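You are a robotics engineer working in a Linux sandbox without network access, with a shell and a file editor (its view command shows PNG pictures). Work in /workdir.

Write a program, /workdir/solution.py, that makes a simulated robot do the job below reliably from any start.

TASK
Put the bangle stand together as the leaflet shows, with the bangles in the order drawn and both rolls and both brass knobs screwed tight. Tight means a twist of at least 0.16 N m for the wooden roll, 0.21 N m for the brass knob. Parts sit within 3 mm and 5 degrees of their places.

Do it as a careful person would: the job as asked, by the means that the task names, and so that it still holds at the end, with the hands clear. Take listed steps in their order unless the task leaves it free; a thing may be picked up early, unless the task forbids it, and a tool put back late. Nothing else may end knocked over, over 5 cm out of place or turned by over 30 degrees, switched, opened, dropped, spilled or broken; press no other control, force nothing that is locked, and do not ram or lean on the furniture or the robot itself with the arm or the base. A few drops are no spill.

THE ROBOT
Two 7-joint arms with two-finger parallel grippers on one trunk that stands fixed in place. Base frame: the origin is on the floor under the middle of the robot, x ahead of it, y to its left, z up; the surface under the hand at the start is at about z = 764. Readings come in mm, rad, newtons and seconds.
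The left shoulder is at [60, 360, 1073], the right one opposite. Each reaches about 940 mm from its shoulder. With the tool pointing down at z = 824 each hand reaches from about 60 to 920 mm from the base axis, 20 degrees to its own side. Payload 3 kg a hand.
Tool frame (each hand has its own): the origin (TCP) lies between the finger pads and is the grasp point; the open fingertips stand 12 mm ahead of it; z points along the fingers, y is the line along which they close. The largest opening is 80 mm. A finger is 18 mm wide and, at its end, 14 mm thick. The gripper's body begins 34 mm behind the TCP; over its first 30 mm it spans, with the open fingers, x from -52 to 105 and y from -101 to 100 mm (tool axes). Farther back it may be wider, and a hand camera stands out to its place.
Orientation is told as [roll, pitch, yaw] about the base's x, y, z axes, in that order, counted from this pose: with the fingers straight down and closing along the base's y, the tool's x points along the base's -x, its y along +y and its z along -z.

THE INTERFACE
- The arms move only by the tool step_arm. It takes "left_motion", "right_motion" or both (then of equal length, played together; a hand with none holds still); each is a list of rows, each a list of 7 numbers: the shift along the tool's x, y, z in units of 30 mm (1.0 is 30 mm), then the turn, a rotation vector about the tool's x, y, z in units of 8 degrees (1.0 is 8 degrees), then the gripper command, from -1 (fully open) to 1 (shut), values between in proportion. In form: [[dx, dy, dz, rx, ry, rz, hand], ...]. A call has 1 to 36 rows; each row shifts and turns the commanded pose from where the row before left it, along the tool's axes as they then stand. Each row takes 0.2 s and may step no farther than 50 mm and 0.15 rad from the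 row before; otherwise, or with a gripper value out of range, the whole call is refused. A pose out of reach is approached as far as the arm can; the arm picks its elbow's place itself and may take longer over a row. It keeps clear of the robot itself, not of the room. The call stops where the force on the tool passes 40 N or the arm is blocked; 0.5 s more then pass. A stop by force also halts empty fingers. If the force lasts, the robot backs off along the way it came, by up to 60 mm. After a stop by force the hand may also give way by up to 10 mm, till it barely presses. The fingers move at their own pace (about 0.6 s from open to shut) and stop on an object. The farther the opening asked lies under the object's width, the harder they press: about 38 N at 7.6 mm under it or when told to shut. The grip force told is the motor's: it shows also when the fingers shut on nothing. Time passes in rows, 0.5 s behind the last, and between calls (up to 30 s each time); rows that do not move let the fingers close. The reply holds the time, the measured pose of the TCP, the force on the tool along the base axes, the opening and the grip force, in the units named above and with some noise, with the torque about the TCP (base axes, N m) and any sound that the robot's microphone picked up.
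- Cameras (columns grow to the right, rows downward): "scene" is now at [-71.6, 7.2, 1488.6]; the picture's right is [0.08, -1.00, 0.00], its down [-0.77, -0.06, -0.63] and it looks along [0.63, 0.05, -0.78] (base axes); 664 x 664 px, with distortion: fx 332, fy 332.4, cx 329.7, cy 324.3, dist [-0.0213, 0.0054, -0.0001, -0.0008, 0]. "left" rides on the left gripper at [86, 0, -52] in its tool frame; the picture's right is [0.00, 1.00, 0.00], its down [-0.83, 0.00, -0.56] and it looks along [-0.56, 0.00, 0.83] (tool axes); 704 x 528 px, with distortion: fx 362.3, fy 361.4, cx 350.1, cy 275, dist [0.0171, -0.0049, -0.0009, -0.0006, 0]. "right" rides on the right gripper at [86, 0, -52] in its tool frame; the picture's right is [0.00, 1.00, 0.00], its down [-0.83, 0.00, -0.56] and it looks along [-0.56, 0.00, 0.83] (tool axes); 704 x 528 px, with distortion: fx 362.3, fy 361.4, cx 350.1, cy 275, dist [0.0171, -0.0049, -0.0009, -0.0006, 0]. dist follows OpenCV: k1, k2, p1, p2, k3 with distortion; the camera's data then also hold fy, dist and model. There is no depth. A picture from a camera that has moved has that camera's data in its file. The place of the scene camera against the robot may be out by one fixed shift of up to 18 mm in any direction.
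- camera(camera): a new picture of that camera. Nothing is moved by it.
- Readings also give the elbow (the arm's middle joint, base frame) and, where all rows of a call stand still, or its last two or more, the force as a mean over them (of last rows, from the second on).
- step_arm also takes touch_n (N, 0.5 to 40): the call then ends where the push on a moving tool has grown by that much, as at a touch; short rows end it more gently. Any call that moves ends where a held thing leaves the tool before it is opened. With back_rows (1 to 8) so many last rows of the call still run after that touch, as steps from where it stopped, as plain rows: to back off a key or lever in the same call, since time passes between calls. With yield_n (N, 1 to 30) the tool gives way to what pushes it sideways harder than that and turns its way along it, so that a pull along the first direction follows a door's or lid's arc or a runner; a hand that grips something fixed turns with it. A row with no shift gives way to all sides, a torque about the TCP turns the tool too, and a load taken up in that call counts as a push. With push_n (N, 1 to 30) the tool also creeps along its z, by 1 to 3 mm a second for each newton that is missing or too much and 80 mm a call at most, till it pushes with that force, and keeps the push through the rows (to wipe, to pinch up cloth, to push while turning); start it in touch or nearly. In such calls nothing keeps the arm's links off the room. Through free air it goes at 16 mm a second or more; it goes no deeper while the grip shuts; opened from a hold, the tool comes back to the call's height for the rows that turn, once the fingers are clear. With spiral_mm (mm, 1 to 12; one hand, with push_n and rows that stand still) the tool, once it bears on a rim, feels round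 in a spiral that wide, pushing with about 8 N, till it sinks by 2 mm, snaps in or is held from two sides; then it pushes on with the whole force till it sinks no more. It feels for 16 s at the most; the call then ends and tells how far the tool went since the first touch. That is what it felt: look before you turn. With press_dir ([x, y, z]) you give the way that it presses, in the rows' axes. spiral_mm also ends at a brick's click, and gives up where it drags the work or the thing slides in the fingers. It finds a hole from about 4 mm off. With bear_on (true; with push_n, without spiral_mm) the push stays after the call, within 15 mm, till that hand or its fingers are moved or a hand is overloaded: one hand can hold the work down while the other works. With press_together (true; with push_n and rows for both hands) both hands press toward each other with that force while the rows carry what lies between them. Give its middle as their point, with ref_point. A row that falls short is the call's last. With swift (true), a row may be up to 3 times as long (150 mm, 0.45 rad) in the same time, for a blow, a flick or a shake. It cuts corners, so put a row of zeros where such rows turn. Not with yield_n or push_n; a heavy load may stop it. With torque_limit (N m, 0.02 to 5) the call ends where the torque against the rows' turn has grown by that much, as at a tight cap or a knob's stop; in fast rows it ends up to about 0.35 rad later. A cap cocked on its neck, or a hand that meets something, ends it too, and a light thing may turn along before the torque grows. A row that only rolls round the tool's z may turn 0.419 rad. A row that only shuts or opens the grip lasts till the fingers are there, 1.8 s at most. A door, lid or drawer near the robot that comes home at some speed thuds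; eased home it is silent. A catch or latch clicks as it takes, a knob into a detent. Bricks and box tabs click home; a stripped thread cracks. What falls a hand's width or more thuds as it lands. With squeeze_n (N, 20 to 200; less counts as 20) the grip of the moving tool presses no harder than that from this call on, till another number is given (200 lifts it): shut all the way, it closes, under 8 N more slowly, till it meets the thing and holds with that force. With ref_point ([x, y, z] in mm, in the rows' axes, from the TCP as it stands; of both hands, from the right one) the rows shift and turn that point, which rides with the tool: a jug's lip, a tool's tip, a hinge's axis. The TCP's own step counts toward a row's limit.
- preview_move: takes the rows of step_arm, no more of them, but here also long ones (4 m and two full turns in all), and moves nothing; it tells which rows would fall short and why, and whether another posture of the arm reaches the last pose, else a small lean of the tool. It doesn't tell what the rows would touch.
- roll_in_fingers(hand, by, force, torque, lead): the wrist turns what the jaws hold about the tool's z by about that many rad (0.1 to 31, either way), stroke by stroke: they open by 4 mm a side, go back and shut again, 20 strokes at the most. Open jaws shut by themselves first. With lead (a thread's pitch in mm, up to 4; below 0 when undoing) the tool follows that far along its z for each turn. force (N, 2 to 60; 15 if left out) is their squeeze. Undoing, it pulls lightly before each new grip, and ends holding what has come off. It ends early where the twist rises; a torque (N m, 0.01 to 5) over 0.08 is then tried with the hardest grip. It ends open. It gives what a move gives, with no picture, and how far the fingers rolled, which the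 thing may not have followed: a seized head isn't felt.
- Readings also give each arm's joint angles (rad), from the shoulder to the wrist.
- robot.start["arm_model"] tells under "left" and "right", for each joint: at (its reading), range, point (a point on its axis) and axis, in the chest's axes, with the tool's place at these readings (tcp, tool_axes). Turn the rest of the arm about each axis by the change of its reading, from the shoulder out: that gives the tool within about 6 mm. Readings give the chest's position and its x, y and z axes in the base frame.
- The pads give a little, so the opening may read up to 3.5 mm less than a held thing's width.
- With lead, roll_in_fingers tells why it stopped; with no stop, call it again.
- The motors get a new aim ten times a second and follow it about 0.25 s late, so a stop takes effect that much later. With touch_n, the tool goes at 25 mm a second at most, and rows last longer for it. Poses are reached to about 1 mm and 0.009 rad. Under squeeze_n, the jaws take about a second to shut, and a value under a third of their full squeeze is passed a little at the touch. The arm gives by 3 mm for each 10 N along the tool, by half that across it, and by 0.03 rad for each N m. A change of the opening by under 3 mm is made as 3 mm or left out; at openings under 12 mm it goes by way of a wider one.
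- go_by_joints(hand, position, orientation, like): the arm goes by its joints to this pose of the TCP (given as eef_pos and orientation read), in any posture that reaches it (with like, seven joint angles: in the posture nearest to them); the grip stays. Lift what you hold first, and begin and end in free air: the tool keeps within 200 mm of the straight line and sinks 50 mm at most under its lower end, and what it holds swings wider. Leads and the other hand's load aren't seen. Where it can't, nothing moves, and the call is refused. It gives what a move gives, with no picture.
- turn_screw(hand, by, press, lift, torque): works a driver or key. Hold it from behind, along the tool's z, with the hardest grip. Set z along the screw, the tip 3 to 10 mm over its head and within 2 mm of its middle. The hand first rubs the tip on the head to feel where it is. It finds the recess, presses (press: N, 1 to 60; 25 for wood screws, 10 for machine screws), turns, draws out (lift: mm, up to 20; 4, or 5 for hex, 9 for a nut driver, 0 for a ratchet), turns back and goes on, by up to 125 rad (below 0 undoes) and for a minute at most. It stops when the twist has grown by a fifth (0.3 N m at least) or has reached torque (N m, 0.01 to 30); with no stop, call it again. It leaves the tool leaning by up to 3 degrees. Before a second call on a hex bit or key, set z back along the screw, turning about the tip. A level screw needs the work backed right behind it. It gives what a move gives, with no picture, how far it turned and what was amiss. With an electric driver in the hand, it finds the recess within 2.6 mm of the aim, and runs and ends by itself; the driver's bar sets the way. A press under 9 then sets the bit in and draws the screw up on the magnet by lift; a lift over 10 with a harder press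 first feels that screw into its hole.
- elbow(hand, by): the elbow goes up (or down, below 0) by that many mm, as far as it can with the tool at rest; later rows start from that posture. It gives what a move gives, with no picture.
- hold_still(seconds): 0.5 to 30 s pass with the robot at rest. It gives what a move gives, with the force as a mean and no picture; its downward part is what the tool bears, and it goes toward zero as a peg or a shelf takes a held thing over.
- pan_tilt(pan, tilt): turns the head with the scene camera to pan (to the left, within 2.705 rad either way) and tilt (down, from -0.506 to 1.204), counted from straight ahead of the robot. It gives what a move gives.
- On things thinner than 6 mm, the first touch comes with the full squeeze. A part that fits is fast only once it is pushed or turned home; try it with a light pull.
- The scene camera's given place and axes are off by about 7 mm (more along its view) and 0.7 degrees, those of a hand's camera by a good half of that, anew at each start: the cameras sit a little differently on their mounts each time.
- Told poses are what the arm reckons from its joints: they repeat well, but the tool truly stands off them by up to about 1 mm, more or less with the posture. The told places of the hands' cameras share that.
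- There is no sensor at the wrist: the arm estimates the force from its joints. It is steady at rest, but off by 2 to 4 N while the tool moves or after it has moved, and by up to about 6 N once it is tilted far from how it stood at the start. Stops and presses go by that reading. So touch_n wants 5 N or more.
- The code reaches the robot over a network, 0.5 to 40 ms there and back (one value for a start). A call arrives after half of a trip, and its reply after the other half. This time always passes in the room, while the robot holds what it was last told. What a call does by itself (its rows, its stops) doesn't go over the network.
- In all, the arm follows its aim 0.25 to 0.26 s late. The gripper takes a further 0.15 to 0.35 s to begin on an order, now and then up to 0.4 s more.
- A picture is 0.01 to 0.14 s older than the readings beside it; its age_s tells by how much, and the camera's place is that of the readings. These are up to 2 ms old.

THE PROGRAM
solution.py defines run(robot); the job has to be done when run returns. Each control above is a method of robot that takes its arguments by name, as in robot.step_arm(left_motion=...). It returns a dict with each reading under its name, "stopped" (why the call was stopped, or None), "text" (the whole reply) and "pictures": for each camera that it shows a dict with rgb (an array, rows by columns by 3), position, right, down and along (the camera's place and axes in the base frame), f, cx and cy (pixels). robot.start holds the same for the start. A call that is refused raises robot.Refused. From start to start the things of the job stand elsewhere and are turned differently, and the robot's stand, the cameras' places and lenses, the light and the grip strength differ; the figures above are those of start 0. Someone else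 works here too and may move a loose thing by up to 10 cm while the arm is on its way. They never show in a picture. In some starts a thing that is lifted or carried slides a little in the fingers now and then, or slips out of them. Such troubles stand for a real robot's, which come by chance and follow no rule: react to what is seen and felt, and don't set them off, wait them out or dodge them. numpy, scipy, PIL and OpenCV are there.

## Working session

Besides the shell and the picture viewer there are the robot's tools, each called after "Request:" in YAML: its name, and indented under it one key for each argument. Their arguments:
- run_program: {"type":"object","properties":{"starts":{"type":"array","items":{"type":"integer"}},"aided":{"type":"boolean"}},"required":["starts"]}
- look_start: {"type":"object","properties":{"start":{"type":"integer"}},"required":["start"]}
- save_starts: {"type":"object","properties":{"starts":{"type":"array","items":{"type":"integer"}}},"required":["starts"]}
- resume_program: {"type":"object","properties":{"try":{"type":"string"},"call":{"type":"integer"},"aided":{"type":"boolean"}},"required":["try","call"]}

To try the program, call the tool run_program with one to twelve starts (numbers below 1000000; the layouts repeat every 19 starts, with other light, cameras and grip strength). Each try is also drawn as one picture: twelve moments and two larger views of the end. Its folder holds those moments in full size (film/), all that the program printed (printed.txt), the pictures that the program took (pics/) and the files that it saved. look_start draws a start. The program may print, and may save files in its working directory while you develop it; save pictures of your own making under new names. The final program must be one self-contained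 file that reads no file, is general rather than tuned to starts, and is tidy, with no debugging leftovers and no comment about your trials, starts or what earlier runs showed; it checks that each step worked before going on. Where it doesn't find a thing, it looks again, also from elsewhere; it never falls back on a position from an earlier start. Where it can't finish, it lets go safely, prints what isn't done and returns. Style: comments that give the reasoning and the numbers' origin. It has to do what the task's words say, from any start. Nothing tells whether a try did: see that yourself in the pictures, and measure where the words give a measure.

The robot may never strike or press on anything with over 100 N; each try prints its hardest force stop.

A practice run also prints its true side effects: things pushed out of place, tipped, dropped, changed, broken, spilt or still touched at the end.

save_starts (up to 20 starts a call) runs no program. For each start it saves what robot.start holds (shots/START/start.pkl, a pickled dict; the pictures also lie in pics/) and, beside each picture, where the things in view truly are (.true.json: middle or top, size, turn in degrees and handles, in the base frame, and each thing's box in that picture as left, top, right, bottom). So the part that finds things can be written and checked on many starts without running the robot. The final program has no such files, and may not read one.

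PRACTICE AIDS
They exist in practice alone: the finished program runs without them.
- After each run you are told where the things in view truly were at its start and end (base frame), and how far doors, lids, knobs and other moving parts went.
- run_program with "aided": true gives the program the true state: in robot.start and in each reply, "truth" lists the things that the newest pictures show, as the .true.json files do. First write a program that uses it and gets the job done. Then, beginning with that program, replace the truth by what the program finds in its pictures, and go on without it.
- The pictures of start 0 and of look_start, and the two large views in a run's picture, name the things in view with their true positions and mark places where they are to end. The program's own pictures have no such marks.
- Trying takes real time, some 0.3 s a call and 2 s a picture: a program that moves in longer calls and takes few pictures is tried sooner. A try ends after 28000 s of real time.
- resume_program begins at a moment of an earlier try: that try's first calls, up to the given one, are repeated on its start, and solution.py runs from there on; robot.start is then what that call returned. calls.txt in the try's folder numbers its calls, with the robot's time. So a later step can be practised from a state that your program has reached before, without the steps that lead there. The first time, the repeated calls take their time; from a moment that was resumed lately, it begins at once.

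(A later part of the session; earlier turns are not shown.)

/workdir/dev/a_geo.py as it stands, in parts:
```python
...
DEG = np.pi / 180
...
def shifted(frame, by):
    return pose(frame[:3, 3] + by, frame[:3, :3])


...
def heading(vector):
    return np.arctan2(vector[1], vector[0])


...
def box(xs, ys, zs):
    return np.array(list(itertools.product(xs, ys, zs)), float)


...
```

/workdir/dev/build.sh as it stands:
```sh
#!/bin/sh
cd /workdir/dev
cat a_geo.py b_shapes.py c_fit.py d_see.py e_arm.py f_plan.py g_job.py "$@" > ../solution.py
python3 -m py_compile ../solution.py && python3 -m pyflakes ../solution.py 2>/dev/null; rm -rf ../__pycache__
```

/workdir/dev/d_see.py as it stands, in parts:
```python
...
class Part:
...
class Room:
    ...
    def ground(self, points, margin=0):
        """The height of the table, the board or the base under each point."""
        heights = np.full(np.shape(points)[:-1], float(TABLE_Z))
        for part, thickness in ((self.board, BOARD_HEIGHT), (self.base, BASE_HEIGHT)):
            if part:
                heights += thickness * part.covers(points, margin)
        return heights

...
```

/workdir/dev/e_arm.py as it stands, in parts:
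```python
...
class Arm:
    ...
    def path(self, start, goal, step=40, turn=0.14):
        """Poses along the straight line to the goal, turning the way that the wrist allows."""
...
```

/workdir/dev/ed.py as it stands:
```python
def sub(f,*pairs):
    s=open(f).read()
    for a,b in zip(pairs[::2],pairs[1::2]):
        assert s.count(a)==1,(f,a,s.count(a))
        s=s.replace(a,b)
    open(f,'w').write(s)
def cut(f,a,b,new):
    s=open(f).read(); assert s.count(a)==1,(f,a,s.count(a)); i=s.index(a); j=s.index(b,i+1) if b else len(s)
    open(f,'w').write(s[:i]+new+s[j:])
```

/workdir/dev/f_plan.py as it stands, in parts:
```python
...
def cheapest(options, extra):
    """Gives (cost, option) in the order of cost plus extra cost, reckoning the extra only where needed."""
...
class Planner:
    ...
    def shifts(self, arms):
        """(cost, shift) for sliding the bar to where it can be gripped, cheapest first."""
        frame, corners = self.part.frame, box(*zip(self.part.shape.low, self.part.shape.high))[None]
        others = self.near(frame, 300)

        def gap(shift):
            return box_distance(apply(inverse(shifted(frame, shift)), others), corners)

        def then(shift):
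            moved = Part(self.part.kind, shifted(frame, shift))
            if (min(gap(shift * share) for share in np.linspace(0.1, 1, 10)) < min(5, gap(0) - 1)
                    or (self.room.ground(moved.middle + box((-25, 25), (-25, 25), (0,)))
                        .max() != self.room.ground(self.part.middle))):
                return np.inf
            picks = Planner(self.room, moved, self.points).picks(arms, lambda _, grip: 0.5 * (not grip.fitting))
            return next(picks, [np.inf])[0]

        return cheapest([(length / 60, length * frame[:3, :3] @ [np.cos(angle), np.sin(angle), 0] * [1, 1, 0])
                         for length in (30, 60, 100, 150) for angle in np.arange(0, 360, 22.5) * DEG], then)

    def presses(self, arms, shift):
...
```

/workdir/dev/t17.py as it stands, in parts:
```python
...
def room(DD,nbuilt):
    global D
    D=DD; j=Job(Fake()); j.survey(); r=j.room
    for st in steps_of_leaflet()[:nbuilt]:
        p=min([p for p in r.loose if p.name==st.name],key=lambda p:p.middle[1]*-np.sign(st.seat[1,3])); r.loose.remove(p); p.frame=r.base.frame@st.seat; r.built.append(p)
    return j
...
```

```bash
cd /workdir/dev && export OMP_NUM_THREADS=1 OPENBLAS_NUM_THREADS=1 && cat t14.py && (timeout 550 python3 t14.py 0 10 > /tmp/a.txt 2>&1 & timeout 550 python3 t14.py 10 19 > /tmp/b.txt 2>&1; wait); cat /tmp/a.txt /tmp/b.txt | cut -c1-260
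```

```text
# offline planner test with an ideal robot and no pictures
from off import *
g=load('a_geo','b_shapes','c_fit','d_see','e_arm','f_plan','g_job'); globals().update({k:v for k,v in g.items() if not k.startswith('__')})
class Fake:
    class Refused(Exception): pass
    def __init__(s):
        s.T={'left':pointing_down((620,248,1047)),'right':pointing_down((614,-240,1042))}; s.gap={'left':80,'right':80}; s.sq={'left':0,'right':0}; s.n=0; s.rows=0; s.start=s.rep()
    def rep(s,stop=None):
        r={'stopped':stop,'text':'ok'}
        for h,T in s.T.items():
            r[h+'_eef_pos']=T[:3,3]; r[h+'_orientation']=Rotation.from_matrix((T@inverse(DOWN))[:3,:3]).as_euler('xyz'); r[h+'_finger_gap']=s.gap[h]; r[h+'_gripper_force']=s.sq[h]; r[h+'_torque']=[0,0,0]
        return r
    def step_arm(s,**k):
        h='left' if 'left_motion' in k else 'right'; s.n+=1
        assert 1<=len(k[h+'_motion'])<=36
        for r in k[h+'_motion']:
            r=np.array(r); s.rows+=1
            assert np.linalg.norm(r[:3])*30<=50,r
            a=np.linalg.norm(r[3:6])*8*DEG
            assert a<=0.15 or (a<=0.419 and np.abs(r[:5]).max()<1e-9),r
            s.T[h]=s.T[h]@pose(r[:3]*30,r[3:6]*8*DEG); s.gap[h]=(1-r[6])*40
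        return s.rep()
    def preview_move(s,**k): return {'text':'ok'}
def r1(v,n=0): return np.round(np.array(v,float),n).tolist()
def tool_s(arm,T):
    sw,yaw,roll=arm.split(T); return f"{arm.name[0]}{r1(T[:3,3])} sw{r1(sw[:2]/DEG,0)} roll{roll:.1f} st{arm.strain(T):.1f}"
Arm.look=lambda s:None
Arm.holds=lambda s,p:True
Job.inspect=lambda *a:None
Job.see_held=lambda *a:True
Job.see_stand=lambda *a:None
Job.tighten=lambda *a:None
Job.see_pending=lambda *a:np.eye(4)
Job.check_held=lambda *a:None
Job.feel_tip=lambda *a:None
Room.fit_finished=lambda *a:(None,0)
Job.see_seated=lambda *a:np.eye(4)
def survey(j):
    d=pickle.load(open(D+'/room.pk','rb')); r=j.room
    if r.board: raise SystemExit('trouble')
    for a in j.arms: a.go(a.rest)
    r.board,r.leaflet,r.base=[Part(k,d[k]) for k in('board','leaflet','base')]; r.clutter=d['clutter']; j.home=r.base.frame
    for k,n,f in d['loose']:
        p=Part(k,f); p.name=n; r.loose.append(p)
Job.survey=survey
_take=Job.take
def take(j,arm,part,tool):
    grip,tool=tool,tool.tool
    print('  take',part.name,r1(part.middle),f'L{lean(part.frame)/DEG:.0f}',tool_s(arm,tool),grip[2:4],f'cpu{time.process_time()-t0:.0f}'); _take(j,arm,part,grip)
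Job.take=take
_sd=Job.set_down
def sd(j,arm,step,st):
    _sd(j,arm,step,st); p=j.room.loose[-1]; print('    set',r1(p.middle),f'L{lean(p.frame)/DEG:.0f}',tool_s(arm,raised(arm.tool,-HOVER)))
Job.set_down=sd
def sl(j,arm,part,shift):
    print('  slide',r1(part.middle),r1(shift),tool_s(arm,raised(arm.tool,-HOVER)),f'cpu{time.process_time()-t0:.0f}'); part.frame=shifted(part.frame,shift)
Job.slide=sl
for D in sorted(glob.glob('/workdir/runs/01[56]_*'))[int(sys.argv[1]):int(sys.argv[2])]:
    print(D); t0=time.process_time(); f=Fake()
    try: Job(f).run()
    except SystemExit as e: print(e)
    print('calls',f.n,'rows',f.rows,f'cpu {time.process_time()-t0:.0f}',flush=True)
/workdir/runs/015_start190
  take roll [737.0, 258.0, 794.0] L90 l[734.0, 258.0, 794.0] sw[-0.0, -0.0] roll0.7 st0.0 (53, 42) cpu12
    set [494.0, -106.0, 794.0] L90 l[494.0, -103.0, 790.0] sw[0.0, -0.0] roll0.0 st0.0
  take roll [494.0, -106.0, 794.0] L90 l[494.0, -91.0, 794.0] sw[-30.0, -0.0] roll-0.4 st0.1 (53, 42) cpu18
    set [494.0, 235.0, 806.0] L0 l[494.0, 235.0, 817.0] sw[52.0, -30.0] roll0.2 st0.0
  take roll [494.0, 235.0, 806.0] L0 l[494.0, 235.0, 833.0] sw[-0.0, -0.0] roll-1.0 st0.0 (53, 42) cpu20
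  take roll [760.0, -103.0, 793.0] L90 l[746.0, -106.0, 793.0] sw[9.0, -44.0] roll-0.9 st0.2 (53, 42) cpu25
    set [764.0, 234.0, 806.0] L0 l[764.0, 234.0, 817.0] sw[-45.0, -0.0] roll-1.5 st0.1
  take roll [764.0, 234.0, 806.0] L0 l[764.0, 234.0, 833.0] sw[0.0, -0.0] roll-0.6 st0.0 (53, 42) cpu29
  take red bangle [609.0, -109.0, 780.0] L0 r[609.0, -109.0, 788.0] sw[0.0, 0.0] roll-0.4 st0.0 (70, 59) cpu30
  take blue bangle [610.0, 251.0, 780.0] L0 l[610.0, 251.0, 788.0] sw[0.0, 0.0] roll0.2 st0.0 (70, 59) cpu31
  take yellow bangle [520.0, 345.0, 780.0] L0 l[520.0, 345.0, 788.0] sw[0.0, 0.0] roll-0.5 st0.0 (70, 59) cpu32
  take white bangle [443.0, -228.0, 777.0] L12 l[441.0, -227.0, 785.0] sw[-0.0, -12.0] roll-1.2 st0.0 (70, 59) cpu33
  take green bangle [558.0, -221.0, 780.0] L0 r[558.0, -221.0, 788.0] sw[0.0, 0.0] roll-1.0 st0.0 (70, 59) cpu34
  take purple bangle [615.0, 345.0, 780.0] L0 l[615.0, 345.0, 788.0] sw[0.0, -0.0] roll0.8 st0.0 (70, 59) cpu35
  take bar [714.0, 70.0, 778.0] L0 l[714.0, 70.0, 788.0] sw[-0.0, -0.0] roll-0.4 st0.0 (43, 32) cpu36
  take knob [705.0, 320.0, 783.0] L0 l[705.0, 320.0, 788.0] sw[0.0, -0.0] roll-0.7 st0.0 (39, 28) cpu37
  take knob [704.0, -180.0, 783.0] L0 r[704.0, -180.0, 788.0] sw[-0.0, -0.0] roll-1.1 st0.0 (39, 28) cpu39
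calls 273 rows 1477 cpu 41
/workdir/runs/015_start191
  take roll [678.0, 165.0, 794.0] L90 l[669.0, 153.0, 794.0] sw[35.0, -29.0] roll-0.3 st0.0 (53, 42) cpu6
    set [669.0, 110.0, 806.0] L0 l[669.0, 110.0, 817.0] sw[-45.0, 0.0] roll-1.3 st0.0
  take roll [669.0, 110.0, 806.0] L0 l[669.0, 110.0, 833.0] sw[0.0, 0.0] roll-0.4 st0.0 (53, 42) cpu9
  take roll [716.0, -166.0, 793.0] L90 r[723.0, -180.0, 793.0] sw[39.0, 22.0] roll-1.2 st0.1 (53, 42) cpu12
    set [684.0, -130.0, 806.0] L0 r[684.0, -130.0, 817.0] sw[43.0, 12.0] roll1.6 st0.1
  take roll [684.0, -130.0, 806.0] L0 r[684.0, -130.0, 833.0] sw[-0.0, -0.0] roll0.7 st0.0 (53, 42) cpu14
  take red bangle [560.0, -161.0, 780.0] L0 l[560.0, -161.0, 788.0] sw[-0.0, 0.0] roll1.1 st0.0 (70, 59) cpu15
  take blue bangle [559.0, 200.0, 780.0] L0 l[559.0, 200.0, 788.0] sw[0.0, -0.0] roll-0.2 st0.0 (70, 59) cpu15
  take yellow bangle [467.0, 295.0, 780.0] L0 l[467.0, 295.0, 788.0] sw[0.0, 0.0] roll-0.6 st0.0 (70, 59) cpu17
  take white bangle [428.0, -198.0, 780.0] L0 l[428.0, -198.0, 788.0] sw[0.0, -0.0] roll0.4 st0.0 (70, 59) cpu18
  take green bangle [515.0, -302.0, 780.0] L0 r[515.0, -302.0, 788.0] sw[-0.0, 0.0] roll-0.9 st0.0 (70, 59) cpu18
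  take purple bangle [563.0, 296.0, 780.0] L0 l[563.0, 296.0, 788.0] sw[0.0, -0.0] roll0.9 st0.0 (70, 59) cpu20
  take bar [679.0, -1.0, 777.0] L0 r[679.0, -1.0, 788.0] sw[0.0, -0.0] roll-0.5 st0.0 (43, 32) cpu20
  take knob [654.0, 270.0, 784.0] L0 l[654.0, 270.0, 788.0] sw[0.0, -0.0] roll0.9 st0.0 (39, 28) cpu21
  take knob [655.0, -231.0, 784.0] L0 r[655.0, -231.0, 788.0] sw[-0.0, -0.0] roll-1.0 st0.0 (39, 28) cpu22
calls 256 rows 1419 cpu 23
/workdir/runs/015_start192
  take roll [784.0, 78.0, 793.0] L90 l[759.0, 67.0, 793.0] sw[18.0, -41.0] roll-0.9 st0.1 (53, 42) cpu5
    set [765.0, 89.0, 806.0] L0 l[765.0, 89.0, 829.0] sw[-43.0, -12.0] roll-0.9 st0.0
  take roll [765.0, 89.0, 806.0] L0 l[765.0, 89.0, 833.0] sw[-0.0, 0.0] roll-0.2 st0.2 (53, 42) cpu8
  take roll [774.0, -243.0, 794.0] L90 r[762.0, -253.0, 794.0] sw[18.0, -24.0] roll0.0 st0.1 (53, 42) cpu11
    set [510.0, -256.0, 806.0] L0 r[510.0, -256.0, 817.0] sw[52.0, 30.0] roll-0.9 st0.0
  take roll [510.0, -256.0, 806.0] L0 r[510.0, -256.0, 833.0] sw[-0.0, 0.0] roll-1.0 st0.0 (53, 42) cpu13
  take red bangle [610.0, -211.0, 780.0] L0 r[610.0, -211.0, 788.0] sw[-0.0, 0.0] roll-0.3 st0.0 (70, 59) cpu14
  take blue bangle [611.0, 149.0, 780.0] L0 l[611.0, 149.0, 788.0] sw[0.0, 0.0] roll0.4 st0.0 (70, 59) cpu15
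  take yellow bangle [521.0, 245.0, 780.0] L0 l[521.0, 245.0, 788.0] sw[-0.0, -0.0] roll-0.5 st0.0 (70, 59) cpu15
  take white bangle [445.0, -176.0, 777.0] L12 l[443.0, -176.0, 785.0] sw[-0.0, -12.0] roll-1.2 st0.0 (70, 59) cpu16
  take green bangle [468.0, -354.0, 780.0] L0 r[468.0, -354.0, 788.0] sw[-0.0, 0.0] roll-0.8 st0.0 (70, 59) cpu17
  take purple bangle [616.0, 245.0, 780.0] L0 l[616.0, 245.0, 788.0] sw[0.0, 0.0] roll1.0 st0.0 (70, 59) cpu18
  take bar [719.0, -67.0, 778.0] L0 r[719.0, -67.0, 788.0] sw[-0.0, -0.0] roll0.1 st0.0 (43, 32) cpu19
  take knob [706.0, 219.0, 784.0] L0 l[706.0, 219.0, 788.0] sw[0.0, -0.0] roll1.0 st0.0 (39, 28) cpu20
  take knob [705.0, -282.0, 783.0] L0 r[705.0, -282.0, 788.0] sw[-0.0, -0.0] roll-0.9 st0.0 (39, 28) cpu21
calls 253 rows 1457 cpu 22
/workdir/runs/015_start193
  take roll [720.0, 246.0, 794.0] L90 l[716.0, 254.0, 794.0] sw[-13.0, -7.0] roll-0.4 st0.0 (53, 42) cpu8
    set [445.0, 196.0, 794.0] L90 l[445.0, 205.0, 790.0] sw[-15.0, 0.0] roll-0.7 st0.1
  take roll [445.0, 196.0, 794.0] L90 l[445.0, 181.0, 794.0] sw[45.0, -0.0] roll0.5 st0.0 (53, 42) cpu14
    set [655.0, 110.0, 806.0] L0 l[655.0, 110.0, 817.0] sw[-45.0, 0.0] roll-1.3 st0.0
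  take roll [655.0, 110.0, 806.0] L0 l[655.0, 110.0, 833.0] sw[-0.0, 0.0] roll-0.4 st0.0 (53, 42) cpu17
  take roll [654.0, -145.0, 805.0] L0 r[654.0, -145.0, 832.0] sw[0.0, 0.0] roll-1.1 st0.0 (53, 42) cpu18
  take red bangle [559.0, -160.0, 780.0] L0 l[559.0, -160.0, 788.0] sw[0.0, 0.0] roll1.1 st0.0 (70, 59) cpu19
  take blue bangle [559.0, 200.0, 780.0] L0 l[559.0, 200.0, 788.0] sw[0.0, -0.0] roll-0.2 st0.0 (70, 59) cpu19
  take yellow bangle [469.0, 295.0, 780.0] L0 l[469.0, 295.0, 788.0] sw[-0.0, 0.0] roll-0.6 st0.0 (70, 59) cpu20
  take white bangle [413.0, -176.0, 780.0] L0 l[413.0, -176.0, 788.0] sw[0.0, -0.0] roll0.5 st0.0 (70, 59) cpu21
  take green bangle [413.0, -331.0, 780.0] L0 r[413.0, -331.0, 788.0] sw[-0.0, 0.0] roll-0.9 st0.0 (70, 59) cpu22
  take purple bangle [565.0, 295.0, 780.0] L0 l[565.0, 295.0, 788.0] sw[0.0, -0.0] roll0.9 st0.0 (70, 59) cpu23
  take bar [693.0, -11.0, 778.0] L0 l[693.0, -11.0, 788.0] sw[0.0, -0.0] roll-0.6 st0.0 (43, 32) cpu24
  take knob [654.0, 270.0, 784.0] L0 l[654.0, 270.0, 788.0] sw[0.0, -0.0] roll-0.6 st0.0 (39, 28) cpu24
  take knob [655.0, -230.0, 784.0] L0 r[655.0, -230.0, 788.0] sw[-0.0, -0.0] roll-1.0 st0.0 (39, 28) cpu25
calls 261 rows 1387 cpu 26
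/workdir/runs/015_start194
  take roll [739.0, 179.0, 794.0] L90 l[725.0, 174.0, 794.0] sw[10.0, -28.0] roll1.8 st0.3 (53, 42) cpu4
    set [685.0, 60.0, 806.0] L0 l[685.0, 60.0, 817.0] sw[42.0, -42.0] roll0.1 st0.0
  take roll [685.0, 60.0, 806.0] L0 l[685.0, 60.0, 833.0] sw[0.0, 0.0] roll-0.9 st0.0 (53, 42) cpu7
  take roll [729.0, -248.0, 794.0] L90 r[741.0, -256.0, 794.0] sw[16.0, 25.0] roll2.0 st0.9 (53, 42) cpu10
    set [460.0, -196.0, 806.0] L0 r[460.0, -196.0, 817.0] sw[52.0, 30.0] roll-1.0 st0.0
  take roll [460.0, -196.0, 806.0] L0 r[460.0, -196.0, 833.0] sw[-0.0, 0.0] roll-1.2 st0.0 (53, 42) cpu12
  take red bangle [559.0, -210.0, 780.0] L0 r[559.0, -210.0, 788.0] sw[0.0, 0.0] roll-0.3 st0.0 (70, 59) cpu12
  take blue bangle [559.0, 150.0, 780.0] L0 r[559.0, 150.0, 788.0] sw[-0.0, -0.0] roll0.5 st0.0 (70, 59) cpu13
  take yellow bangle [469.0, 245.0, 780.0] L0 l[469.0, 245.0, 788.0] sw[-0.0, -0.0] roll1.0 st0.0 (70, 59) cpu13
  take white bangle [361.0, -218.0, 771.0] L0 l[361.0, -218.0, 779.0] sw[-0.0, -0.0] roll1.1 st0.0 (70, 59) cpu14
  take green bangle [476.0, -365.0, 780.0] L0 r[476.0, -365.0, 788.0] sw[-0.0, 0.0] roll-0.8 st0.0 (70, 59) cpu15
  take purple bangle [564.0, 245.0, 780.0] L0 l[564.0, 245.0, 788.0] sw[0.0, 0.0] roll1.0 st0.0 (70, 59) cpu15
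  take bar [706.0, -109.0, 779.0] L0 r[689.0, -102.0, 788.0] sw[-0.0, -0.0] roll0.0 st0.0 (80, 32) cpu16
  take knob [654.0, 220.0, 784.0] L0 l[654.0, 220.0, 788.0] sw[0.0, -0.0] roll1.0 st0.0 (39, 28) cpu17
  take knob [655.0, -280.0, 784.0] L0 r[655.0, -280.0, 788.0] sw[-0.0, -0.0] roll-0.9 st0.0 (39, 28) cpu18
calls 255 rows 1462 cpu 20
/workdir/runs/015_start195
  take roll [825.0, 170.0, 794.0] L90 l[818.0, 157.0, 794.0] sw[39.0, -22.0] roll-0.1 st0.4 (53, 42) cpu6
    set [799.0, 352.0, 806.0] L0 l[799.0, 352.0, 817.0] sw[-43.0, -12.0] roll-1.4 st0.1
  take roll [799.0, 352.0, 806.0] L0 l[799.0, 352.0, 833.0] sw[-0.0, -0.0] roll-0.5 st0.0 (53, 42) cpu8
  take roll [931.0, -128.0, 784.0] L90 r[921.0, -140.0, 793.0] sw[45.0, -39.0] roll-2.6 st2.0 (77, 66) cpu12
    set [562.0, -185.0, 794.0] L90 r[562.0, -185.0, 808.0] sw[0.0, 0.0] roll-0.9 st0.0
  take roll [562.0, -185.0, 794.0] L90 r[558.0, -170.0, 794.0] sw[-43.0, -12.0] roll-0.3 st0.0 (53, 42) cpu17
    set [679.0, -263.0, 806.0] L0 r[679.0, -263.0, 817.0] sw[43.0, -12.0] roll1.2 st0.0
  take roll [679.0, -263.0, 806.0] L0 r[679.0, -263.0, 833.0] sw[0.0, 0.0] roll0.4 st0.0 (53, 42) cpu19
  take red bangle [660.0, -159.0, 779.0] L0 r[660.0, -159.0, 788.0] sw[-0.0, -0.0] roll-0.3 st0.0 (70, 59) cpu20
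  take blue bangle [659.0, 198.0, 780.0] L0 l[659.0, 198.0, 788.0] sw[-0.0, -0.0] roll0.3 st0.0 (70, 59) cpu20
  take yellow bangle [569.0, 293.0, 780.0] L0 l[569.0, 293.0, 788.0] sw[-0.0, 0.0] roll-0.4 st0.0 (70, 59) cpu21
  take white bangle [586.0, -280.0, 780.0] L0 r[586.0, -280.0, 788.0] sw[0.0, -0.0] roll-0.9 st0.0 (70, 59) cpu22
  take green bangle [458.0, -207.0, 771.0] L0 r[458.0, -207.0, 779.0] sw[-0.0, 0.0] roll-0.1 st0.0 (70, 59) cpu23
  take purple bangle [664.0, 293.0, 780.0] L0 l[664.0, 293.0, 788.0] sw[0.0, -0.0] roll0.9 st0.0 (70, 59) cpu23
  take bar [782.0, 14.0, 778.0] L0 l[782.0, 14.0, 789.0] sw[-15.0, -0.0] roll-0.6 st0.6 (43, 32) cpu26
    set [544.0, 202.0, 779.0] L0 l[544.0, 202.0, 787.0] sw[-15.0, -0.0] roll-0.8 st0.0
  take bar [544.0, 202.0, 779.0] L0 l[544.0, 202.0, 788.0] sw[0.0, -0.0] roll-0.5 st0.0 (43, 32) cpu27
  take knob [753.0, 268.0, 784.0] L0 l[753.0, 268.0, 788.0] sw[-0.0, -0.0] roll-0.7 st0.0 (39, 28) cpu28
  take knob [754.0, -229.0, 783.0] L0 r[754.0, -229.0, 788.0] sw[-0.0, -0.0] roll-1.0 st0.0 (39, 28) cpu29
calls 282 rows 1547 cpu 30
/workdir/runs/015_start196
  take roll [765.0, 34.0, 794.0] L90 l[767.0, 32.0, 794.0] sw[-0.0, -0.0] roll0.5 st0.6 (53, 42) cpu6
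    set [495.0, 197.0, 794.0] L90 l[495.0, 194.0, 790.0] sw[-0.0, 0.0] roll-0.4 st0.0
  take roll [495.0, 197.0, 794.0] L90 l[495.0, 182.0, 794.0] sw[45.0, 0.0] roll0.5 st0.0 (53, 42) cpu10
    set [720.0, 80.0, 806.0] L0 l[720.0, 80.0, 817.0] sw[-45.0, 0.0] roll-1.3 st0.0
  take roll [720.0, 80.0, 806.0] L0 l[720.0, 80.0, 833.0] sw[-0.0, 0.0] roll-0.4 st0.0 (53, 42) cpu12
  take roll [698.0, -15.0, 794.0] L90 r[702.0, -23.0, 794.0] sw[0.0, 0.0] roll0.7 st0.0 (53, 42) cpu20
    set [723.0, -141.0, 794.0] L90 r[725.0, -150.0, 790.0] sw[0.0, 0.0] roll0.7 st0.0
  take roll [723.0, -141.0, 794.0] L90 r[719.0, -126.0, 794.0] sw[-43.0, -12.0] roll-0.2 st0.0 (53, 42) cpu24
    set [735.0, -40.0, 806.0] L0 r[735.0, -40.0, 817.0] sw[45.0, 0.0] roll1.2 st0.0
  take roll [735.0, -40.0, 806.0] L0 r[735.0, -40.0, 833.0] sw[-0.0, -0.0] roll0.3 st0.1 (53, 42) cpu26
  take red bangle [610.0, -159.0, 780.0] L0 r[610.0, -159.0, 788.0] sw[-0.0, 0.0] roll-0.4 st0.0 (70, 59) cpu26
  take blue bangle [610.0, 200.0, 780.0] L0 l[610.0, 200.0, 788.0] sw[0.0, 0.0] roll0.3 st0.0 (70, 59) cpu26
  take yellow bangle [520.0, 296.0, 780.0] L0 l[520.0, 296.0, 788.0] sw[-0.0, 0.0] roll-0.4 st0.0 (70, 59) cpu27
  take white bangle [493.0, -141.0, 780.0] L0 l[493.0, -141.0, 788.0] sw[-0.0, -0.0] roll0.3 st0.0 (70, 59) cpu28
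  take green bangle [559.0, -267.0, 780.0] L0 r[559.0, -267.0, 788.0] sw[-0.0, 0.0] roll-1.0 st0.0 (70, 59) cpu28
< truncated lines 187-277 >
...-275.0, 788.0] sw[-0.0, -0.0] roll-0.9 st0.2 (39, 28) cpu59
calls 278 rows 1600 cpu 60
/workdir/runs/015_start201
  take roll [869.0, 113.0, 794.0] L90 l[849.0, 120.0, 794.0] sw[-5.0, -14.0] roll0.7 st0.5 (53, 42) cpu6
    set [589.0, 146.0, 794.0] L90 l[589.0, 167.0, 790.0] sw[-15.0, 0.0] roll-0.7 st0.0
  take roll [589.0, 146.0, 794.0] L90 l[589.0, 131.0, 794.0] sw[45.0, -0.0] roll0.5 st0.0 (53, 42) cpu11
    set [509.0, 162.0, 797.0] L0 l[509.0, 162.0, 808.0] sw[-45.0, 0.0] roll-1.2 st0.1
  take roll [509.0, 162.0, 797.0] L0 l[509.0, 162.0, 824.0] sw[-0.0, 0.0] roll-0.4 st0.0 (53, 42) cpu13
  take roll [847.0, -177.0, 794.0] L90 r[843.0, -204.0, 794.0] sw[30.0, -5.0] roll1.0 st0.5 (53, 42) cpu16
    set [660.0, -314.0, 806.0] L0 r[660.0, -314.0, 829.0] sw[58.0, 16.0] roll-0.9 st0.0
  take roll [660.0, -314.0, 806.0] L0 r[660.0, -314.0, 833.0] sw[-0.0, -0.0] roll-1.1 st0.0 (53, 42) cpu18
  take red bangle [713.0, -208.0, 780.0] L0 r[713.0, -208.0, 788.0] sw[0.0, -0.0] roll-1.5 st0.1 (70, 59) cpu19
  take blue bangle [704.0, 152.0, 780.0] L0 l[704.0, 152.0, 788.0] sw[0.0, -0.0] roll0.3 st0.0 (70, 59) cpu20
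  take yellow bangle [612.0, 245.0, 780.0] L0 l[612.0, 245.0, 788.0] sw[0.0, 0.0] roll-0.3 st0.0 (70, 59) cpu20
  take white bangle [545.0, -286.0, 776.0] L11 r[544.0, -286.0, 784.0] sw[1.0, -11.0] roll-0.9 st0.1 (70, 59) cpu21
  take green bangle [538.0, -177.0, 776.0] L10 l[537.0, -177.0, 784.0] sw[0.0, -10.0] roll1.8 st0.2 (70, 59) cpu22
  take purple bangle [708.0, 248.0, 780.0] L0 l[708.0, 248.0, 788.0] sw[0.0, -0.0] roll-0.4 st0.0 (70, 59) cpu23
  slide [813.0, -26.0, 779.0] [-22.0, -56.0, 0.0] r[819.0, -101.0, 801.0] sw[-8.0, -13.0] roll1.3 st0.4 cpu51
  take bar [791.0, -82.0, 779.0] L0 r[793.0, -142.0, 789.0] sw[15.0, 0.0] roll0.8 st0.2 (43, 32) cpu54
    set [597.0, -211.0, 779.0] L0 r[597.0, -271.0, 786.0] sw[15.0, -0.0] roll0.9 st0.0
  take bar [597.0, -211.0, 779.0] L0 r[597.0, -211.0, 788.0] sw[-0.0, 0.0] roll0.5 st0.0 (43, 32) cpu55
  take knob [798.0, 224.0, 784.0] L0 l[798.0, 224.0, 788.0] sw[0.0, -0.0] roll1.0 st0.1 (39, 28) cpu56
  take knob [809.0, -276.0, 784.0] L0 r[809.0, -276.0, 789.0] sw[-0.0, -0.0] roll-0.9 st0.2 (39, 28) cpu57
calls 285 rows 1638 cpu 59
/workdir/runs/016_start202
  take roll [765.0, 181.0, 794.0] L90 l[768.0, 183.0, 794.0] sw[0.0, -0.0] roll1.6 st0.2 (53, 42) cpu5
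    set [495.0, 145.0, 794.0] L90 l[495.0, 142.0, 790.0] sw[0.0, -0.0] roll-0.3 st0.0
  take roll [495.0, 145.0, 794.0] L90 l[495.0, 130.0, 794.0] sw[45.0, -0.0] roll0.5 st0.0 (53, 42) cpu9
    set [765.0, 164.0, 806.0] L0 l[765.0, 164.0, 817.0] sw[-43.0, -12.0] roll-1.1 st0.0
  take roll [765.0, 164.0, 806.0] L0 l[765.0, 164.0, 833.0] sw[-0.0, 0.0] roll-0.3 st0.0 (53, 42) cpu11
  take roll [718.0, -217.0, 794.0] L90 r[711.0, -230.0, 794.0] sw[26.0, -15.0] roll0.6 st0.0 (53, 42) cpu13
    set [720.0, -181.0, 806.0] L0 r[720.0, -181.0, 817.0] sw[-58.0, -16.0] roll-0.5 st0.0
  take roll [720.0, -181.0, 806.0] L0 r[720.0, -181.0, 833.0] sw[0.0, 0.0] roll0.8 st0.0 (53, 42) cpu14
  take red bangle [610.0, -212.0, 780.0] L0 r[610.0, -212.0, 788.0] sw[-0.0, -0.0] roll-0.3 st0.0 (70, 59) cpu15
  take blue bangle [610.0, 149.0, 780.0] L0 l[610.0, 149.0, 788.0] sw[-0.0, 0.0] roll0.4 st0.0 (70, 59) cpu16
  take yellow bangle [519.0, 244.0, 780.0] L0 l[519.0, 244.0, 788.0] sw[-0.0, 0.0] roll-0.5 st0.0 (70, 59) cpu16
  take white bangle [419.0, -185.0, 771.0] L0 r[419.0, -185.0, 779.0] sw[-0.0, -0.0] roll-1.0 st0.0 (70, 59) cpu17
  take green bangle [435.0, -283.0, 776.0] L10 l[433.0, -282.0, 784.0] sw[-0.0, -10.0] roll-1.2 st0.0 (70, 59) cpu18
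  take purple bangle [615.0, 245.0, 780.0] L0 l[615.0, 245.0, 788.0] sw[0.0, 0.0] roll-0.3 st0.0 (70, 59) cpu19
  take bar [763.0, -45.0, 778.0] L0 r[763.0, -45.0, 788.0] sw[-0.0, -0.0] roll0.7 st0.4 (43, 32) cpu21
  take knob [705.0, 219.0, 784.0] L0 l[705.0, 219.0, 788.0] sw[0.0, -0.0] roll1.0 st0.0 (39, 28) cpu22
  take knob [705.0, -282.0, 784.0] L0 r[705.0, -282.0, 788.0] sw[-0.0, -0.0] roll-0.9 st0.0 (39, 28) cpu22
calls 266 rows 1493 cpu 24
/workdir/runs/016_start203
  take roll [661.0, 40.0, 794.0] L90 r[652.0, 58.0, 794.0] sw[-17.0, -42.0] roll0.6 st0.0 (80, 42) cpu12
    set [643.0, 14.0, 806.0] L0 r[643.0, 14.0, 817.0] sw[45.0, 0.0] roll1.0 st0.0
  take roll [643.0, 14.0, 806.0] L0 r[643.0, 14.0, 833.0] sw[0.0, 0.0] roll0.2 st0.0 (53, 42) cpu13
  take roll [709.0, -367.0, 794.0] L90 r[707.0, -352.0, 794.0] sw[-45.0, -6.0] roll-0.0 st0.0 (53, 42) cpu17
    set [698.0, -287.0, 806.0] L0 r[698.0, -287.0, 817.0] sw[45.0, 0.0] roll1.6 st0.1
  take roll [698.0, -287.0, 806.0] L0 r[698.0, -287.0, 833.0] sw[0.0, -0.0] roll0.7 st0.0 (53, 42) cpu19
  take red bangle [542.0, -315.0, 780.0] L0 r[542.0, -315.0, 788.0] sw[-0.0, 0.0] roll-1.4 st0.1 (70, 59) cpu19
  take blue bangle [548.0, 46.0, 781.0] L0 r[548.0, 46.0, 789.0] sw[0.0, 0.0] roll-0.7 st0.0 (70, 59) cpu20
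  take yellow bangle [459.0, 142.0, 780.0] L0 r[459.0, 142.0, 788.0] sw[-0.0, -0.0] roll-0.6 st0.0 (70, 59) cpu20
  take white bangle [404.0, -297.0, 780.0] L0 r[404.0, -297.0, 788.0] sw[0.0, -0.0] roll0.3 st0.0 (70, 59) cpu21
  take green bangle [419.0, -407.0, 780.0] L0 r[419.0, -407.0, 788.0] sw[-0.0, 0.0] roll0.4 st0.0 (70, 59) cpu22
  take purple bangle [555.0, 141.0, 781.0] L0 r[555.0, 141.0, 789.0] sw[-0.0, 0.0] roll-0.3 st0.0 (70, 59) cpu23
  slide [713.0, -101.0, 778.0] [-47.0, -38.0, -0.0] r[713.0, -101.0, 798.0] sw[-0.0, 0.0] roll-1.2 st0.0 cpu81
  take bar [666.0, -138.0, 778.0] L0 r[666.0, -138.0, 788.0] sw[0.0, -0.0] roll0.3 st0.0 (43, 32) cpu82
  take knob [644.0, 114.0, 784.0] L0 l[644.0, 114.0, 789.0] sw[-0.0, -0.0] roll1.2 st0.0 (39, 28) cpu82
  take knob [637.0, -386.0, 784.0] L0 r[637.0, -386.0, 788.0] sw[-0.0, -0.0] roll-0.7 st0.0 (39, 28) cpu83
calls 252 rows 1329 cpu 84
/workdir/runs/016_start204
  take roll [733.0, 8.0, 794.0] L90 l[719.0, 12.0, 794.0] sw[-0.0, -0.0] roll1.0 st0.1 (53, 42) cpu17
    set [414.0, 68.0, 785.0] L90 l[414.0, 83.0, 781.0] sw[-0.0, -0.0] roll-0.1 st0.0
  take roll [414.0, 68.0, 785.0] L90 r[414.0, 83.0, 785.0] sw[-45.0, -0.0] roll-0.7 st0.0 (53, 42) cpu21
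    set [689.0, 155.0, 806.0] L0 r[689.0, 155.0, 817.0] sw[45.0, 0.0] roll0.8 st0.1
  take roll [689.0, 155.0, 806.0] L0 l[689.0, 155.0, 833.0] sw[-0.0, -0.0] roll1.1 st0.0 (53, 42) cpu23
  take roll [772.0, -93.0, 794.0] L90 r[762.0, -75.0, 794.0] sw[-13.0, -8.0] roll0.6 st0.2 (53, 42) cpu29
    set [714.0, -120.0, 794.0] L90 r[703.0, -102.0, 790.0] sw[-13.0, -8.0] roll0.6 st0.0
  take roll [714.0, -120.0, 794.0] L90 r[721.0, -133.0, 794.0] sw[26.0, 15.0] roll1.6 st0.1 (53, 42) cpu33
    set [719.0, -130.0, 806.0] L0 r[719.0, -130.0, 817.0] sw[-52.0, -30.0] roll-0.3 st0.0
  take roll [719.0, -130.0, 806.0] L0 r[719.0, -130.0, 833.0] sw[-0.0, 0.0] roll1.0 st0.0 (53, 42) cpu34
  take red bangle [610.0, -160.0, 780.0] L0 r[610.0, -160.0, 788.0] sw[-0.0, -0.0] roll-0.4 st0.0 (70, 59) cpu35
  take blue bangle [609.0, 200.0, 780.0] L0 l[609.0, 200.0, 788.0] sw[0.0, 0.0] roll0.3 st0.0 (70, 59) cpu35
  take yellow bangle [519.0, 295.0, 780.0] L0 l[519.0, 295.0, 788.0] sw[-0.0, -0.0] roll-0.4 st0.0 (70, 59) cpu36
  take white bangle [434.0, -201.0, 776.0] L10 l[432.0, -201.0, 784.0] sw[-0.0, -10.0] roll-1.2 st0.0 (70, 59) cpu36
  take green bangle [550.0, -290.0, 780.0] L0 r[550.0, -290.0, 788.0] sw[-0.0, 0.0] roll-0.9 st0.0 (70, 59) cpu37
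  take purple bangle [614.0, 295.0, 780.0] L0 l[614.0, 295.0, 788.0] sw[0.0, 0.0] roll0.9 st0.0 (70, 59) cpu38
  take bar [765.0, 194.0, 779.0] L0 l[765.0, 194.0, 788.0] sw[-0.0, -0.0] roll-0.6 st0.0 (43, 32) cpu38
  take knob [704.0, 270.0, 784.0] L0 l[704.0, 270.0, 788.0] sw[-0.0, -0.0] roll-0.6 st0.0 (39, 28) cpu39
  take knob [705.0, -230.0, 784.0] L0 r[705.0, -230.0, 788.0] sw[-0.0, -0.0] roll-1.0 st0.0 (39, 28) cpu40
calls 286 rows 1564 cpu 41
/workdir/runs/016_start205
  take roll [627.0, 98.0, 794.0] L90 l[642.0, 99.0, 794.0] sw[-3.0, 30.0] roll-2.2 st0.5 (53, 42) cpu3
    set [687.0, 104.0, 806.0] L0 l[687.0, 104.0, 817.0] sw[52.0, -30.0] roll0.3 st0.0
  take roll [687.0, 104.0, 806.0] L0 l[687.0, 104.0, 833.0] sw[-0.0, 0.0] roll-0.9 st0.0 (53, 42) cpu5
  take roll [853.0, -207.0, 785.0] L90 r[859.0, -252.0, 785.0] sw[2.0, -15.0] roll0.8 st0.3 (19.2, 8.2) cpu11
    set [471.0, -291.0, 794.0] L90 r[494.0, -330.0, 790.0] sw[-0.0, -0.0] roll1.2 st0.0
  take roll [471.0, -291.0, 794.0] L90 r[479.0, -304.0, 794.0] sw[26.0, 15.0] roll1.8 st0.2 (53, 42) cpu15
    set [477.0, -301.0, 806.0] L0 r[477.0, -301.0, 817.0] sw[58.0, 16.0] roll-1.0 st0.0
  take roll [477.0, -301.0, 806.0] L0 r[477.0, -301.0, 833.0] sw[-0.0, 0.0] roll-1.2 st0.0 (53, 42) cpu16
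  take red bangle [562.0, -212.0, 780.0] L0 r[562.0, -212.0, 788.0] sw[-0.0, 0.0] roll-0.3 st0.0 (70, 59) cpu17
  take blue bangle [562.0, 150.0, 780.0] L0 r[562.0, 150.0, 788.0] sw[0.0, 0.0] roll0.5 st0.0 (70, 59) cpu17
  take yellow bangle [471.0, 245.0, 780.0] L0 l[471.0, 245.0, 788.0] sw[-0.0, -0.0] roll1.0 st0.0 (70, 59) cpu18
  take white bangle [331.0, -192.0, 771.0] L0 l[331.0, -192.0, 779.0] sw[-0.0, -0.0] roll0.9 st0.0 (70, 59) cpu18
  take green bangle [425.0, -195.0, 780.0] L0 l[425.0, -195.0, 788.0] sw[0.0, 0.0] roll0.2 st0.0 (70, 59) cpu19
  take purple bangle [567.0, 245.0, 780.0] L0 l[567.0, 245.0, 788.0] sw[0.0, 0.0] roll-0.3 st0.0 (70, 59) cpu19
  take bar [716.0, -77.0, 778.0] L0 r[698.0, -78.0, 788.0] sw[-0.0, -0.0] roll0.4 st0.0 (80, 32) cpu20
  take knob [657.0, 220.0, 784.0] L0 l[657.0, 220.0, 788.0] sw[0.0, -0.0] roll1.0 st0.0 (39, 28) cpu21
  take knob [657.0, -282.0, 784.0] L0 r[657.0, -282.0, 788.0] sw[-0.0, -0.0] roll-0.9 st0.0 (39, 28) cpu22
calls 268 rows 1480 cpu 23
/workdir/runs/016_start206
  take roll [716.0, 102.0, 793.0] L90 r[719.0, 88.0, 793.0] sw[29.0, 6.0] roll1.0 st0.4 (53, 42) cpu2
    set [445.0, 135.0, 806.0] L0 r[445.0, 135.0, 817.0] sw[-42.0, -42.0] roll-0.6 st0.0
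  take roll [445.0, 135.0, 806.0] L0 r[445.0, 135.0, 833.0] sw[0.0, 0.0] roll0.7 st0.0 (53, 42) cpu4
  take roll [690.0, -176.0, 794.0] L90 r[703.0, -184.0, 794.0] sw[16.0, 25.0] roll2.0 st0.4 (53, 42) cpu7
    set [446.0, -195.0, 806.0] L0 r[446.0, -195.0, 817.0] sw[52.0, 30.0] roll-1.0 st0.0
  take roll [446.0, -195.0, 806.0] L0 r[446.0, -195.0, 833.0] sw[0.0, 0.0] roll-1.2 st0.0 (53, 42) cpu9
  take red bangle [561.0, -210.0, 780.0] L0 r[561.0, -210.0, 788.0] sw[0.0, 0.0] roll-0.3 st0.0 (70, 59) cpu9
  take blue bangle [559.0, 150.0, 780.0] L0 r[559.0, 150.0, 788.0] sw[0.0, -0.0] roll0.5 st0.0 (70, 59) cpu10
  take yellow bangle [469.0, 245.0, 780.0] L0 l[469.0, 245.0, 788.0] sw[-0.0, -0.0] roll1.1 st0.0 (70, 59) cpu10
  take white bangle [319.0, -276.0, 771.0] L0 l[319.0, -276.0, 779.0] sw[0.0, -0.0] roll0.7 st0.0 (70, 59) cpu11
  take green bangle [451.0, -354.0, 780.0] L0 r[451.0, -354.0, 788.0] sw[-0.0, 0.0] roll-0.8 st0.0 (70, 59) cpu11
  take purple bangle [564.0, 245.0, 780.0] L0 l[564.0, 245.0, 788.0] sw[0.0, 0.0] roll1.0 st0.0 (70, 59) cpu12
  take bar [687.0, -29.0, 778.0] L0 r[687.0, -29.0, 788.0] sw[0.0, -0.0] roll-0.5 st0.0 (43, 32) cpu13
  take knob [655.0, 220.0, 783.0] L0 l[655.0, 220.0, 788.0] sw[0.0, -0.0] roll1.0 st0.0 (39, 28) cpu13
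  take knob [656.0, -280.0, 784.0] L0 r[656.0, -280.0, 788.0] sw[-0.0, -0.0] roll-0.9 st0.0 (39, 28) cpu14
calls 251 rows 1422 cpu 15
/workdir/runs/016_start207
  take roll [754.0, 45.0, 793.0] L90 l[755.0, 42.0, 793.0] sw[-14.0, -6.0] roll-0.2 st0.0 (53, 42) cpu6
    set [545.0, 95.0, 794.0] L90 l[545.0, 92.0, 790.0] sw[-15.0, 0.0] roll-0.6 st0.0
  take roll [545.0, 95.0, 794.0] L90 l[545.0, 80.0, 794.0] sw[45.0, -0.0] roll0.6 st0.0 (53, 42) cpu10
    set [770.0, 99.0, 806.0] L0 l[770.0, 99.0, 817.0] sw[-43.0, -12.0] roll-0.9 st0.0
  take roll [770.0, 99.0, 806.0] L0 l[770.0, 99.0, 833.0] sw[-0.0, -0.0] roll-0.2 st0.2 (53, 42) cpu12
  take roll [786.0, -270.0, 794.0] L90 r[789.0, -269.0, 794.0] sw[0.0, -0.0] roll-0.7 st0.0 (53, 42) cpu17
    set [456.0, -117.0, 785.0] L90 r[458.0, -116.0, 781.0] sw[0.0, 0.0] roll-0.8 st0.0
  take roll [456.0, -117.0, 785.0] L90 r[469.0, -110.0, 785.0] sw[-22.0, 39.0] roll-0.8 st0.0 (53, 42) cpu23
    set [756.0, -171.0, 806.0] L0 r[756.0, -171.0, 817.0] sw[45.0, 0.0] roll1.4 st0.1
  take roll [756.0, -171.0, 806.0] L0 r[756.0, -171.0, 833.0] sw[-0.0, -0.0] roll0.5 st0.0 (53, 42) cpu24
  take red bangle [661.0, -261.0, 780.0] L0 r[661.0, -261.0, 788.0] sw[-0.0, -0.0] roll-1.5 st0.1 (70, 59) cpu24
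  take blue bangle [661.0, 99.0, 780.0] L0 r[661.0, 99.0, 788.0] sw[-0.0, -0.0] roll-0.6 st0.2 (70, 59) cpu25
  take yellow bangle [570.0, 195.0, 780.0] L0 l[570.0, 195.0, 788.0] sw[-0.0, -0.0] roll1.1 st0.0 (70, 59) cpu25
  take white bangle [531.0, -242.0, 780.0] L0 r[531.0, -242.0, 788.0] sw[-0.0, 0.0] roll-1.0 st0.0 (70, 59) cpu26
  take green bangle [588.0, -426.0, 780.0] L0 r[588.0, -426.0, 788.0] sw[-0.0, -0.0] roll0.4 st0.0 (70, 59) cpu26
  take purple bangle [666.0, 195.0, 780.0] L0 l[666.0, 195.0, 788.0] sw[0.0, -0.0] roll1.0 st0.0 (70, 59) cpu27
  take bar [813.0, -121.0, 779.0] L0 r[813.0, -121.0, 788.0] sw[-0.0, -0.0] roll0.9 st0.8 (43, 32) cpu28
  take knob [756.0, 169.0, 783.0] L0 l[756.0, 169.0, 788.0] sw[0.0, -0.0] roll1.1 st0.0 (39, 28) cpu28
  take knob [756.0, -331.0, 784.0] L0 r[756.0, -331.0, 788.0] sw[-0.0, -0.0] roll-0.8 st0.0 (39, 28) cpu29
calls 281 rows 1540 cpu 30
/workdir/runs/016_start208
  take roll [654.0, 183.0, 806.0] L0 l[654.0, 183.0, 833.0] sw[-0.0, -0.0] roll1.1 st0.0 (53, 42) cpu1
  take roll [709.0, -185.0, 794.0] L90 r[719.0, -196.0, 794.0] sw[21.0, 21.0] roll1.9 st0.3 (53, 42) cpu3
    set [443.0, -155.0, 806.0] L0 r[443.0, -155.0, 817.0] sw[42.0, 42.0] roll-0.9 st0.0
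  take roll [443.0, -155.0, 806.0] L0 r[443.0, -155.0, 833.0] sw[0.0, -0.0] roll-1.0 st0.0 (53, 42) cpu4
  take red bangle [558.0, -159.0, 780.0] L0 l[558.0, -159.0, 788.0] sw[-0.0, 0.0] roll1.1 st0.0 (70, 59) cpu5
  take blue bangle [559.0, 199.0, 780.0] L0 l[559.0, 199.0, 788.0] sw[-0.0, 0.0] roll-0.2 st0.0 (70, 59) cpu5
  take yellow bangle [468.0, 292.0, 780.0] L0 l[468.0, 292.0, 788.0] sw[0.0, 0.0] roll-0.6 st0.0 (70, 59) cpu6
  take white bangle [402.0, -294.0, 779.0] L16 l[400.0, -294.0, 787.0] sw[0.0, -16.0] roll1.7 st0.1 (70, 59) cpu7
  take green bangle [498.0, -296.0, 780.0] L0 l[498.0, -296.0, 790.0] sw[-30.0, 0.0] roll-0.2 st0.0 (70, 59) cpu9
    set [443.0, 205.0, 780.0] L0 l[443.0, 205.0, 786.0] sw[-29.0, 8.0] roll-1.3 st0.0
  take green bangle [443.0, 205.0, 780.0] L0 l[443.0, 205.0, 788.0] sw[0.0, -0.0] roll-0.7 st0.0 (70, 59) cpu10
  take purple bangle [564.0, 293.0, 780.0] L0 l[564.0, 293.0, 788.0] sw[0.0, -0.0] roll-0.4 st0.0 (70, 59) cpu11
  take bar [694.0, -13.0, 781.0] L0 l[694.0, -13.0, 790.0] sw[-0.0, 0.0] roll-0.8 st0.0 (43, 32) cpu11
  take knob [654.0, 267.0, 784.0] L0 l[654.0, 267.0, 789.0] sw[0.0, -0.0] roll-0.6 st0.0 (39, 28) cpu12
  take knob [654.0, -230.0, 783.0] L0 r[654.0, -230.0, 788.0] sw[-0.0, -0.0] roll0.3 st0.0 (39, 28) cpu12
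calls 258 rows 1362 cpu 14
```

```bash
cd /workdir/dev && cat /tmp/a.txt /tmp/b.txt | grep -E "runs/|rouble|Trying|Not done|slide|Error" | cut -c1-160 | awk '/runs\//{n=$0;next}{print n, $0}'; grep -c calls /tmp/a.txt /tmp/b.txt
```

```text
/workdir/runs/015_start200   slide [814.0, -24.0, 779.0] [-22.0, -56.0, 0.0] r[820.0, -100.0, 801.0] sw[-7.0, -13.0] roll1.3 st0.5 cpu55
/workdir/runs/015_start201   slide [813.0, -26.0, 779.0] [-22.0, -56.0, 0.0] r[819.0, -101.0, 801.0] sw[-8.0, -13.0] roll1.3 st0.4 cpu51
/workdir/runs/016_start203   slide [713.0, -101.0, 778.0] [-47.0, -38.0, -0.0] r[713.0, -101.0, 798.0] sw[-0.0, 0.0] roll-1.2 st0.0 cpu81
/tmp/a.txt:10
/tmp/b.txt:9
```

```bash
cd /workdir/dev && export OMP_NUM_THREADS=1 OPENBLAS_NUM_THREADS=1 && cat > /tmp/e1.py <<'EOF'
import sys; sys.path.insert(0,'/workdir/dev')
from ed import *
sub('f_plan.py','''            moved = Part(self.part.kind, shifted(frame, shift))
            if (min(gap(shift * share) for share in np.linspace(0.1, 1, 10)) < min(5, gap(0) - 1)
                    or (self.room.ground(moved.middle + box((-25, 25), (-25, 25), (0,)))
                        .max() != self.room.ground(self.part.middle))):
                return np.inf
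''','''            moved = Part(self.part.kind, shifted(frame, shift))
            # The bar must brush nothing on its way and keep its middle 25 mm from any step in the ground.
            grounds = [self.room.ground(moved.middle, margin) for margin in (-25, 25)]
            if (min(gap(shift * share) for share in np.linspace(0.1, 1, 10)) < min(5, gap(0) - 1)
                    or np.ptp(grounds) or grounds[0] > self.room.ground(self.part.middle)):
                return np.inf
''','''        return cheapest([(length / 60, length * frame[:3, :3] @ [np.cos(angle), np.sin(angle), 0] * [1, 1, 0])
                         for length in (30, 60, 100, 150) for angle in np.arange(0, 360, 22.5) * DEG], then)
''','''        bearings = heading(frame[:3, 0]) + np.arange(0, 360, 22.5) * DEG
        return cheapest([(length / 60, length * np.array([np.cos(bearing), np.sin(bearing), 0]))
                         for length in (30, 60, 100, 150) for bearing in bearings], then)
''')
EOF
python3 /tmp/e1.py && (python3 t14.py 10 12 > /tmp/a.txt 2>&1 & python3 t14.py 13 14 > /tmp/b.txt 2>&1; wait); cat /tmp/a.txt /tmp/b.txt | grep -E "runs/|rouble|Trying|Not done|slide|Error|calls" | cut -c1-160; ./build.sh z_dev.py
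```

```text
/workdir/runs/015_start200
  slide [814.0, -24.0, 779.0] [-22.0, -56.0, 0.0] r[820.0, -100.0, 801.0] sw[-7.0, -13.0] roll1.3 st0.5 cpu52
calls 278 rows 1600 cpu 58
/workdir/runs/015_start201
  slide [813.0, -26.0, 779.0] [-22.0, -56.0, 0.0] r[819.0, -101.0, 801.0] sw[-8.0, -13.0] roll1.3 st0.4 cpu48
calls 285 rows 1638 cpu 53
/workdir/runs/016_start203
  slide [713.0, -101.0, 778.0] [-47.0, -38.0, 0.0] r[713.0, -101.0, 798.0] sw[-0.0, 0.0] roll-1.2 st0.0 cpu43
calls 252 rows 1329 cpu 45
```

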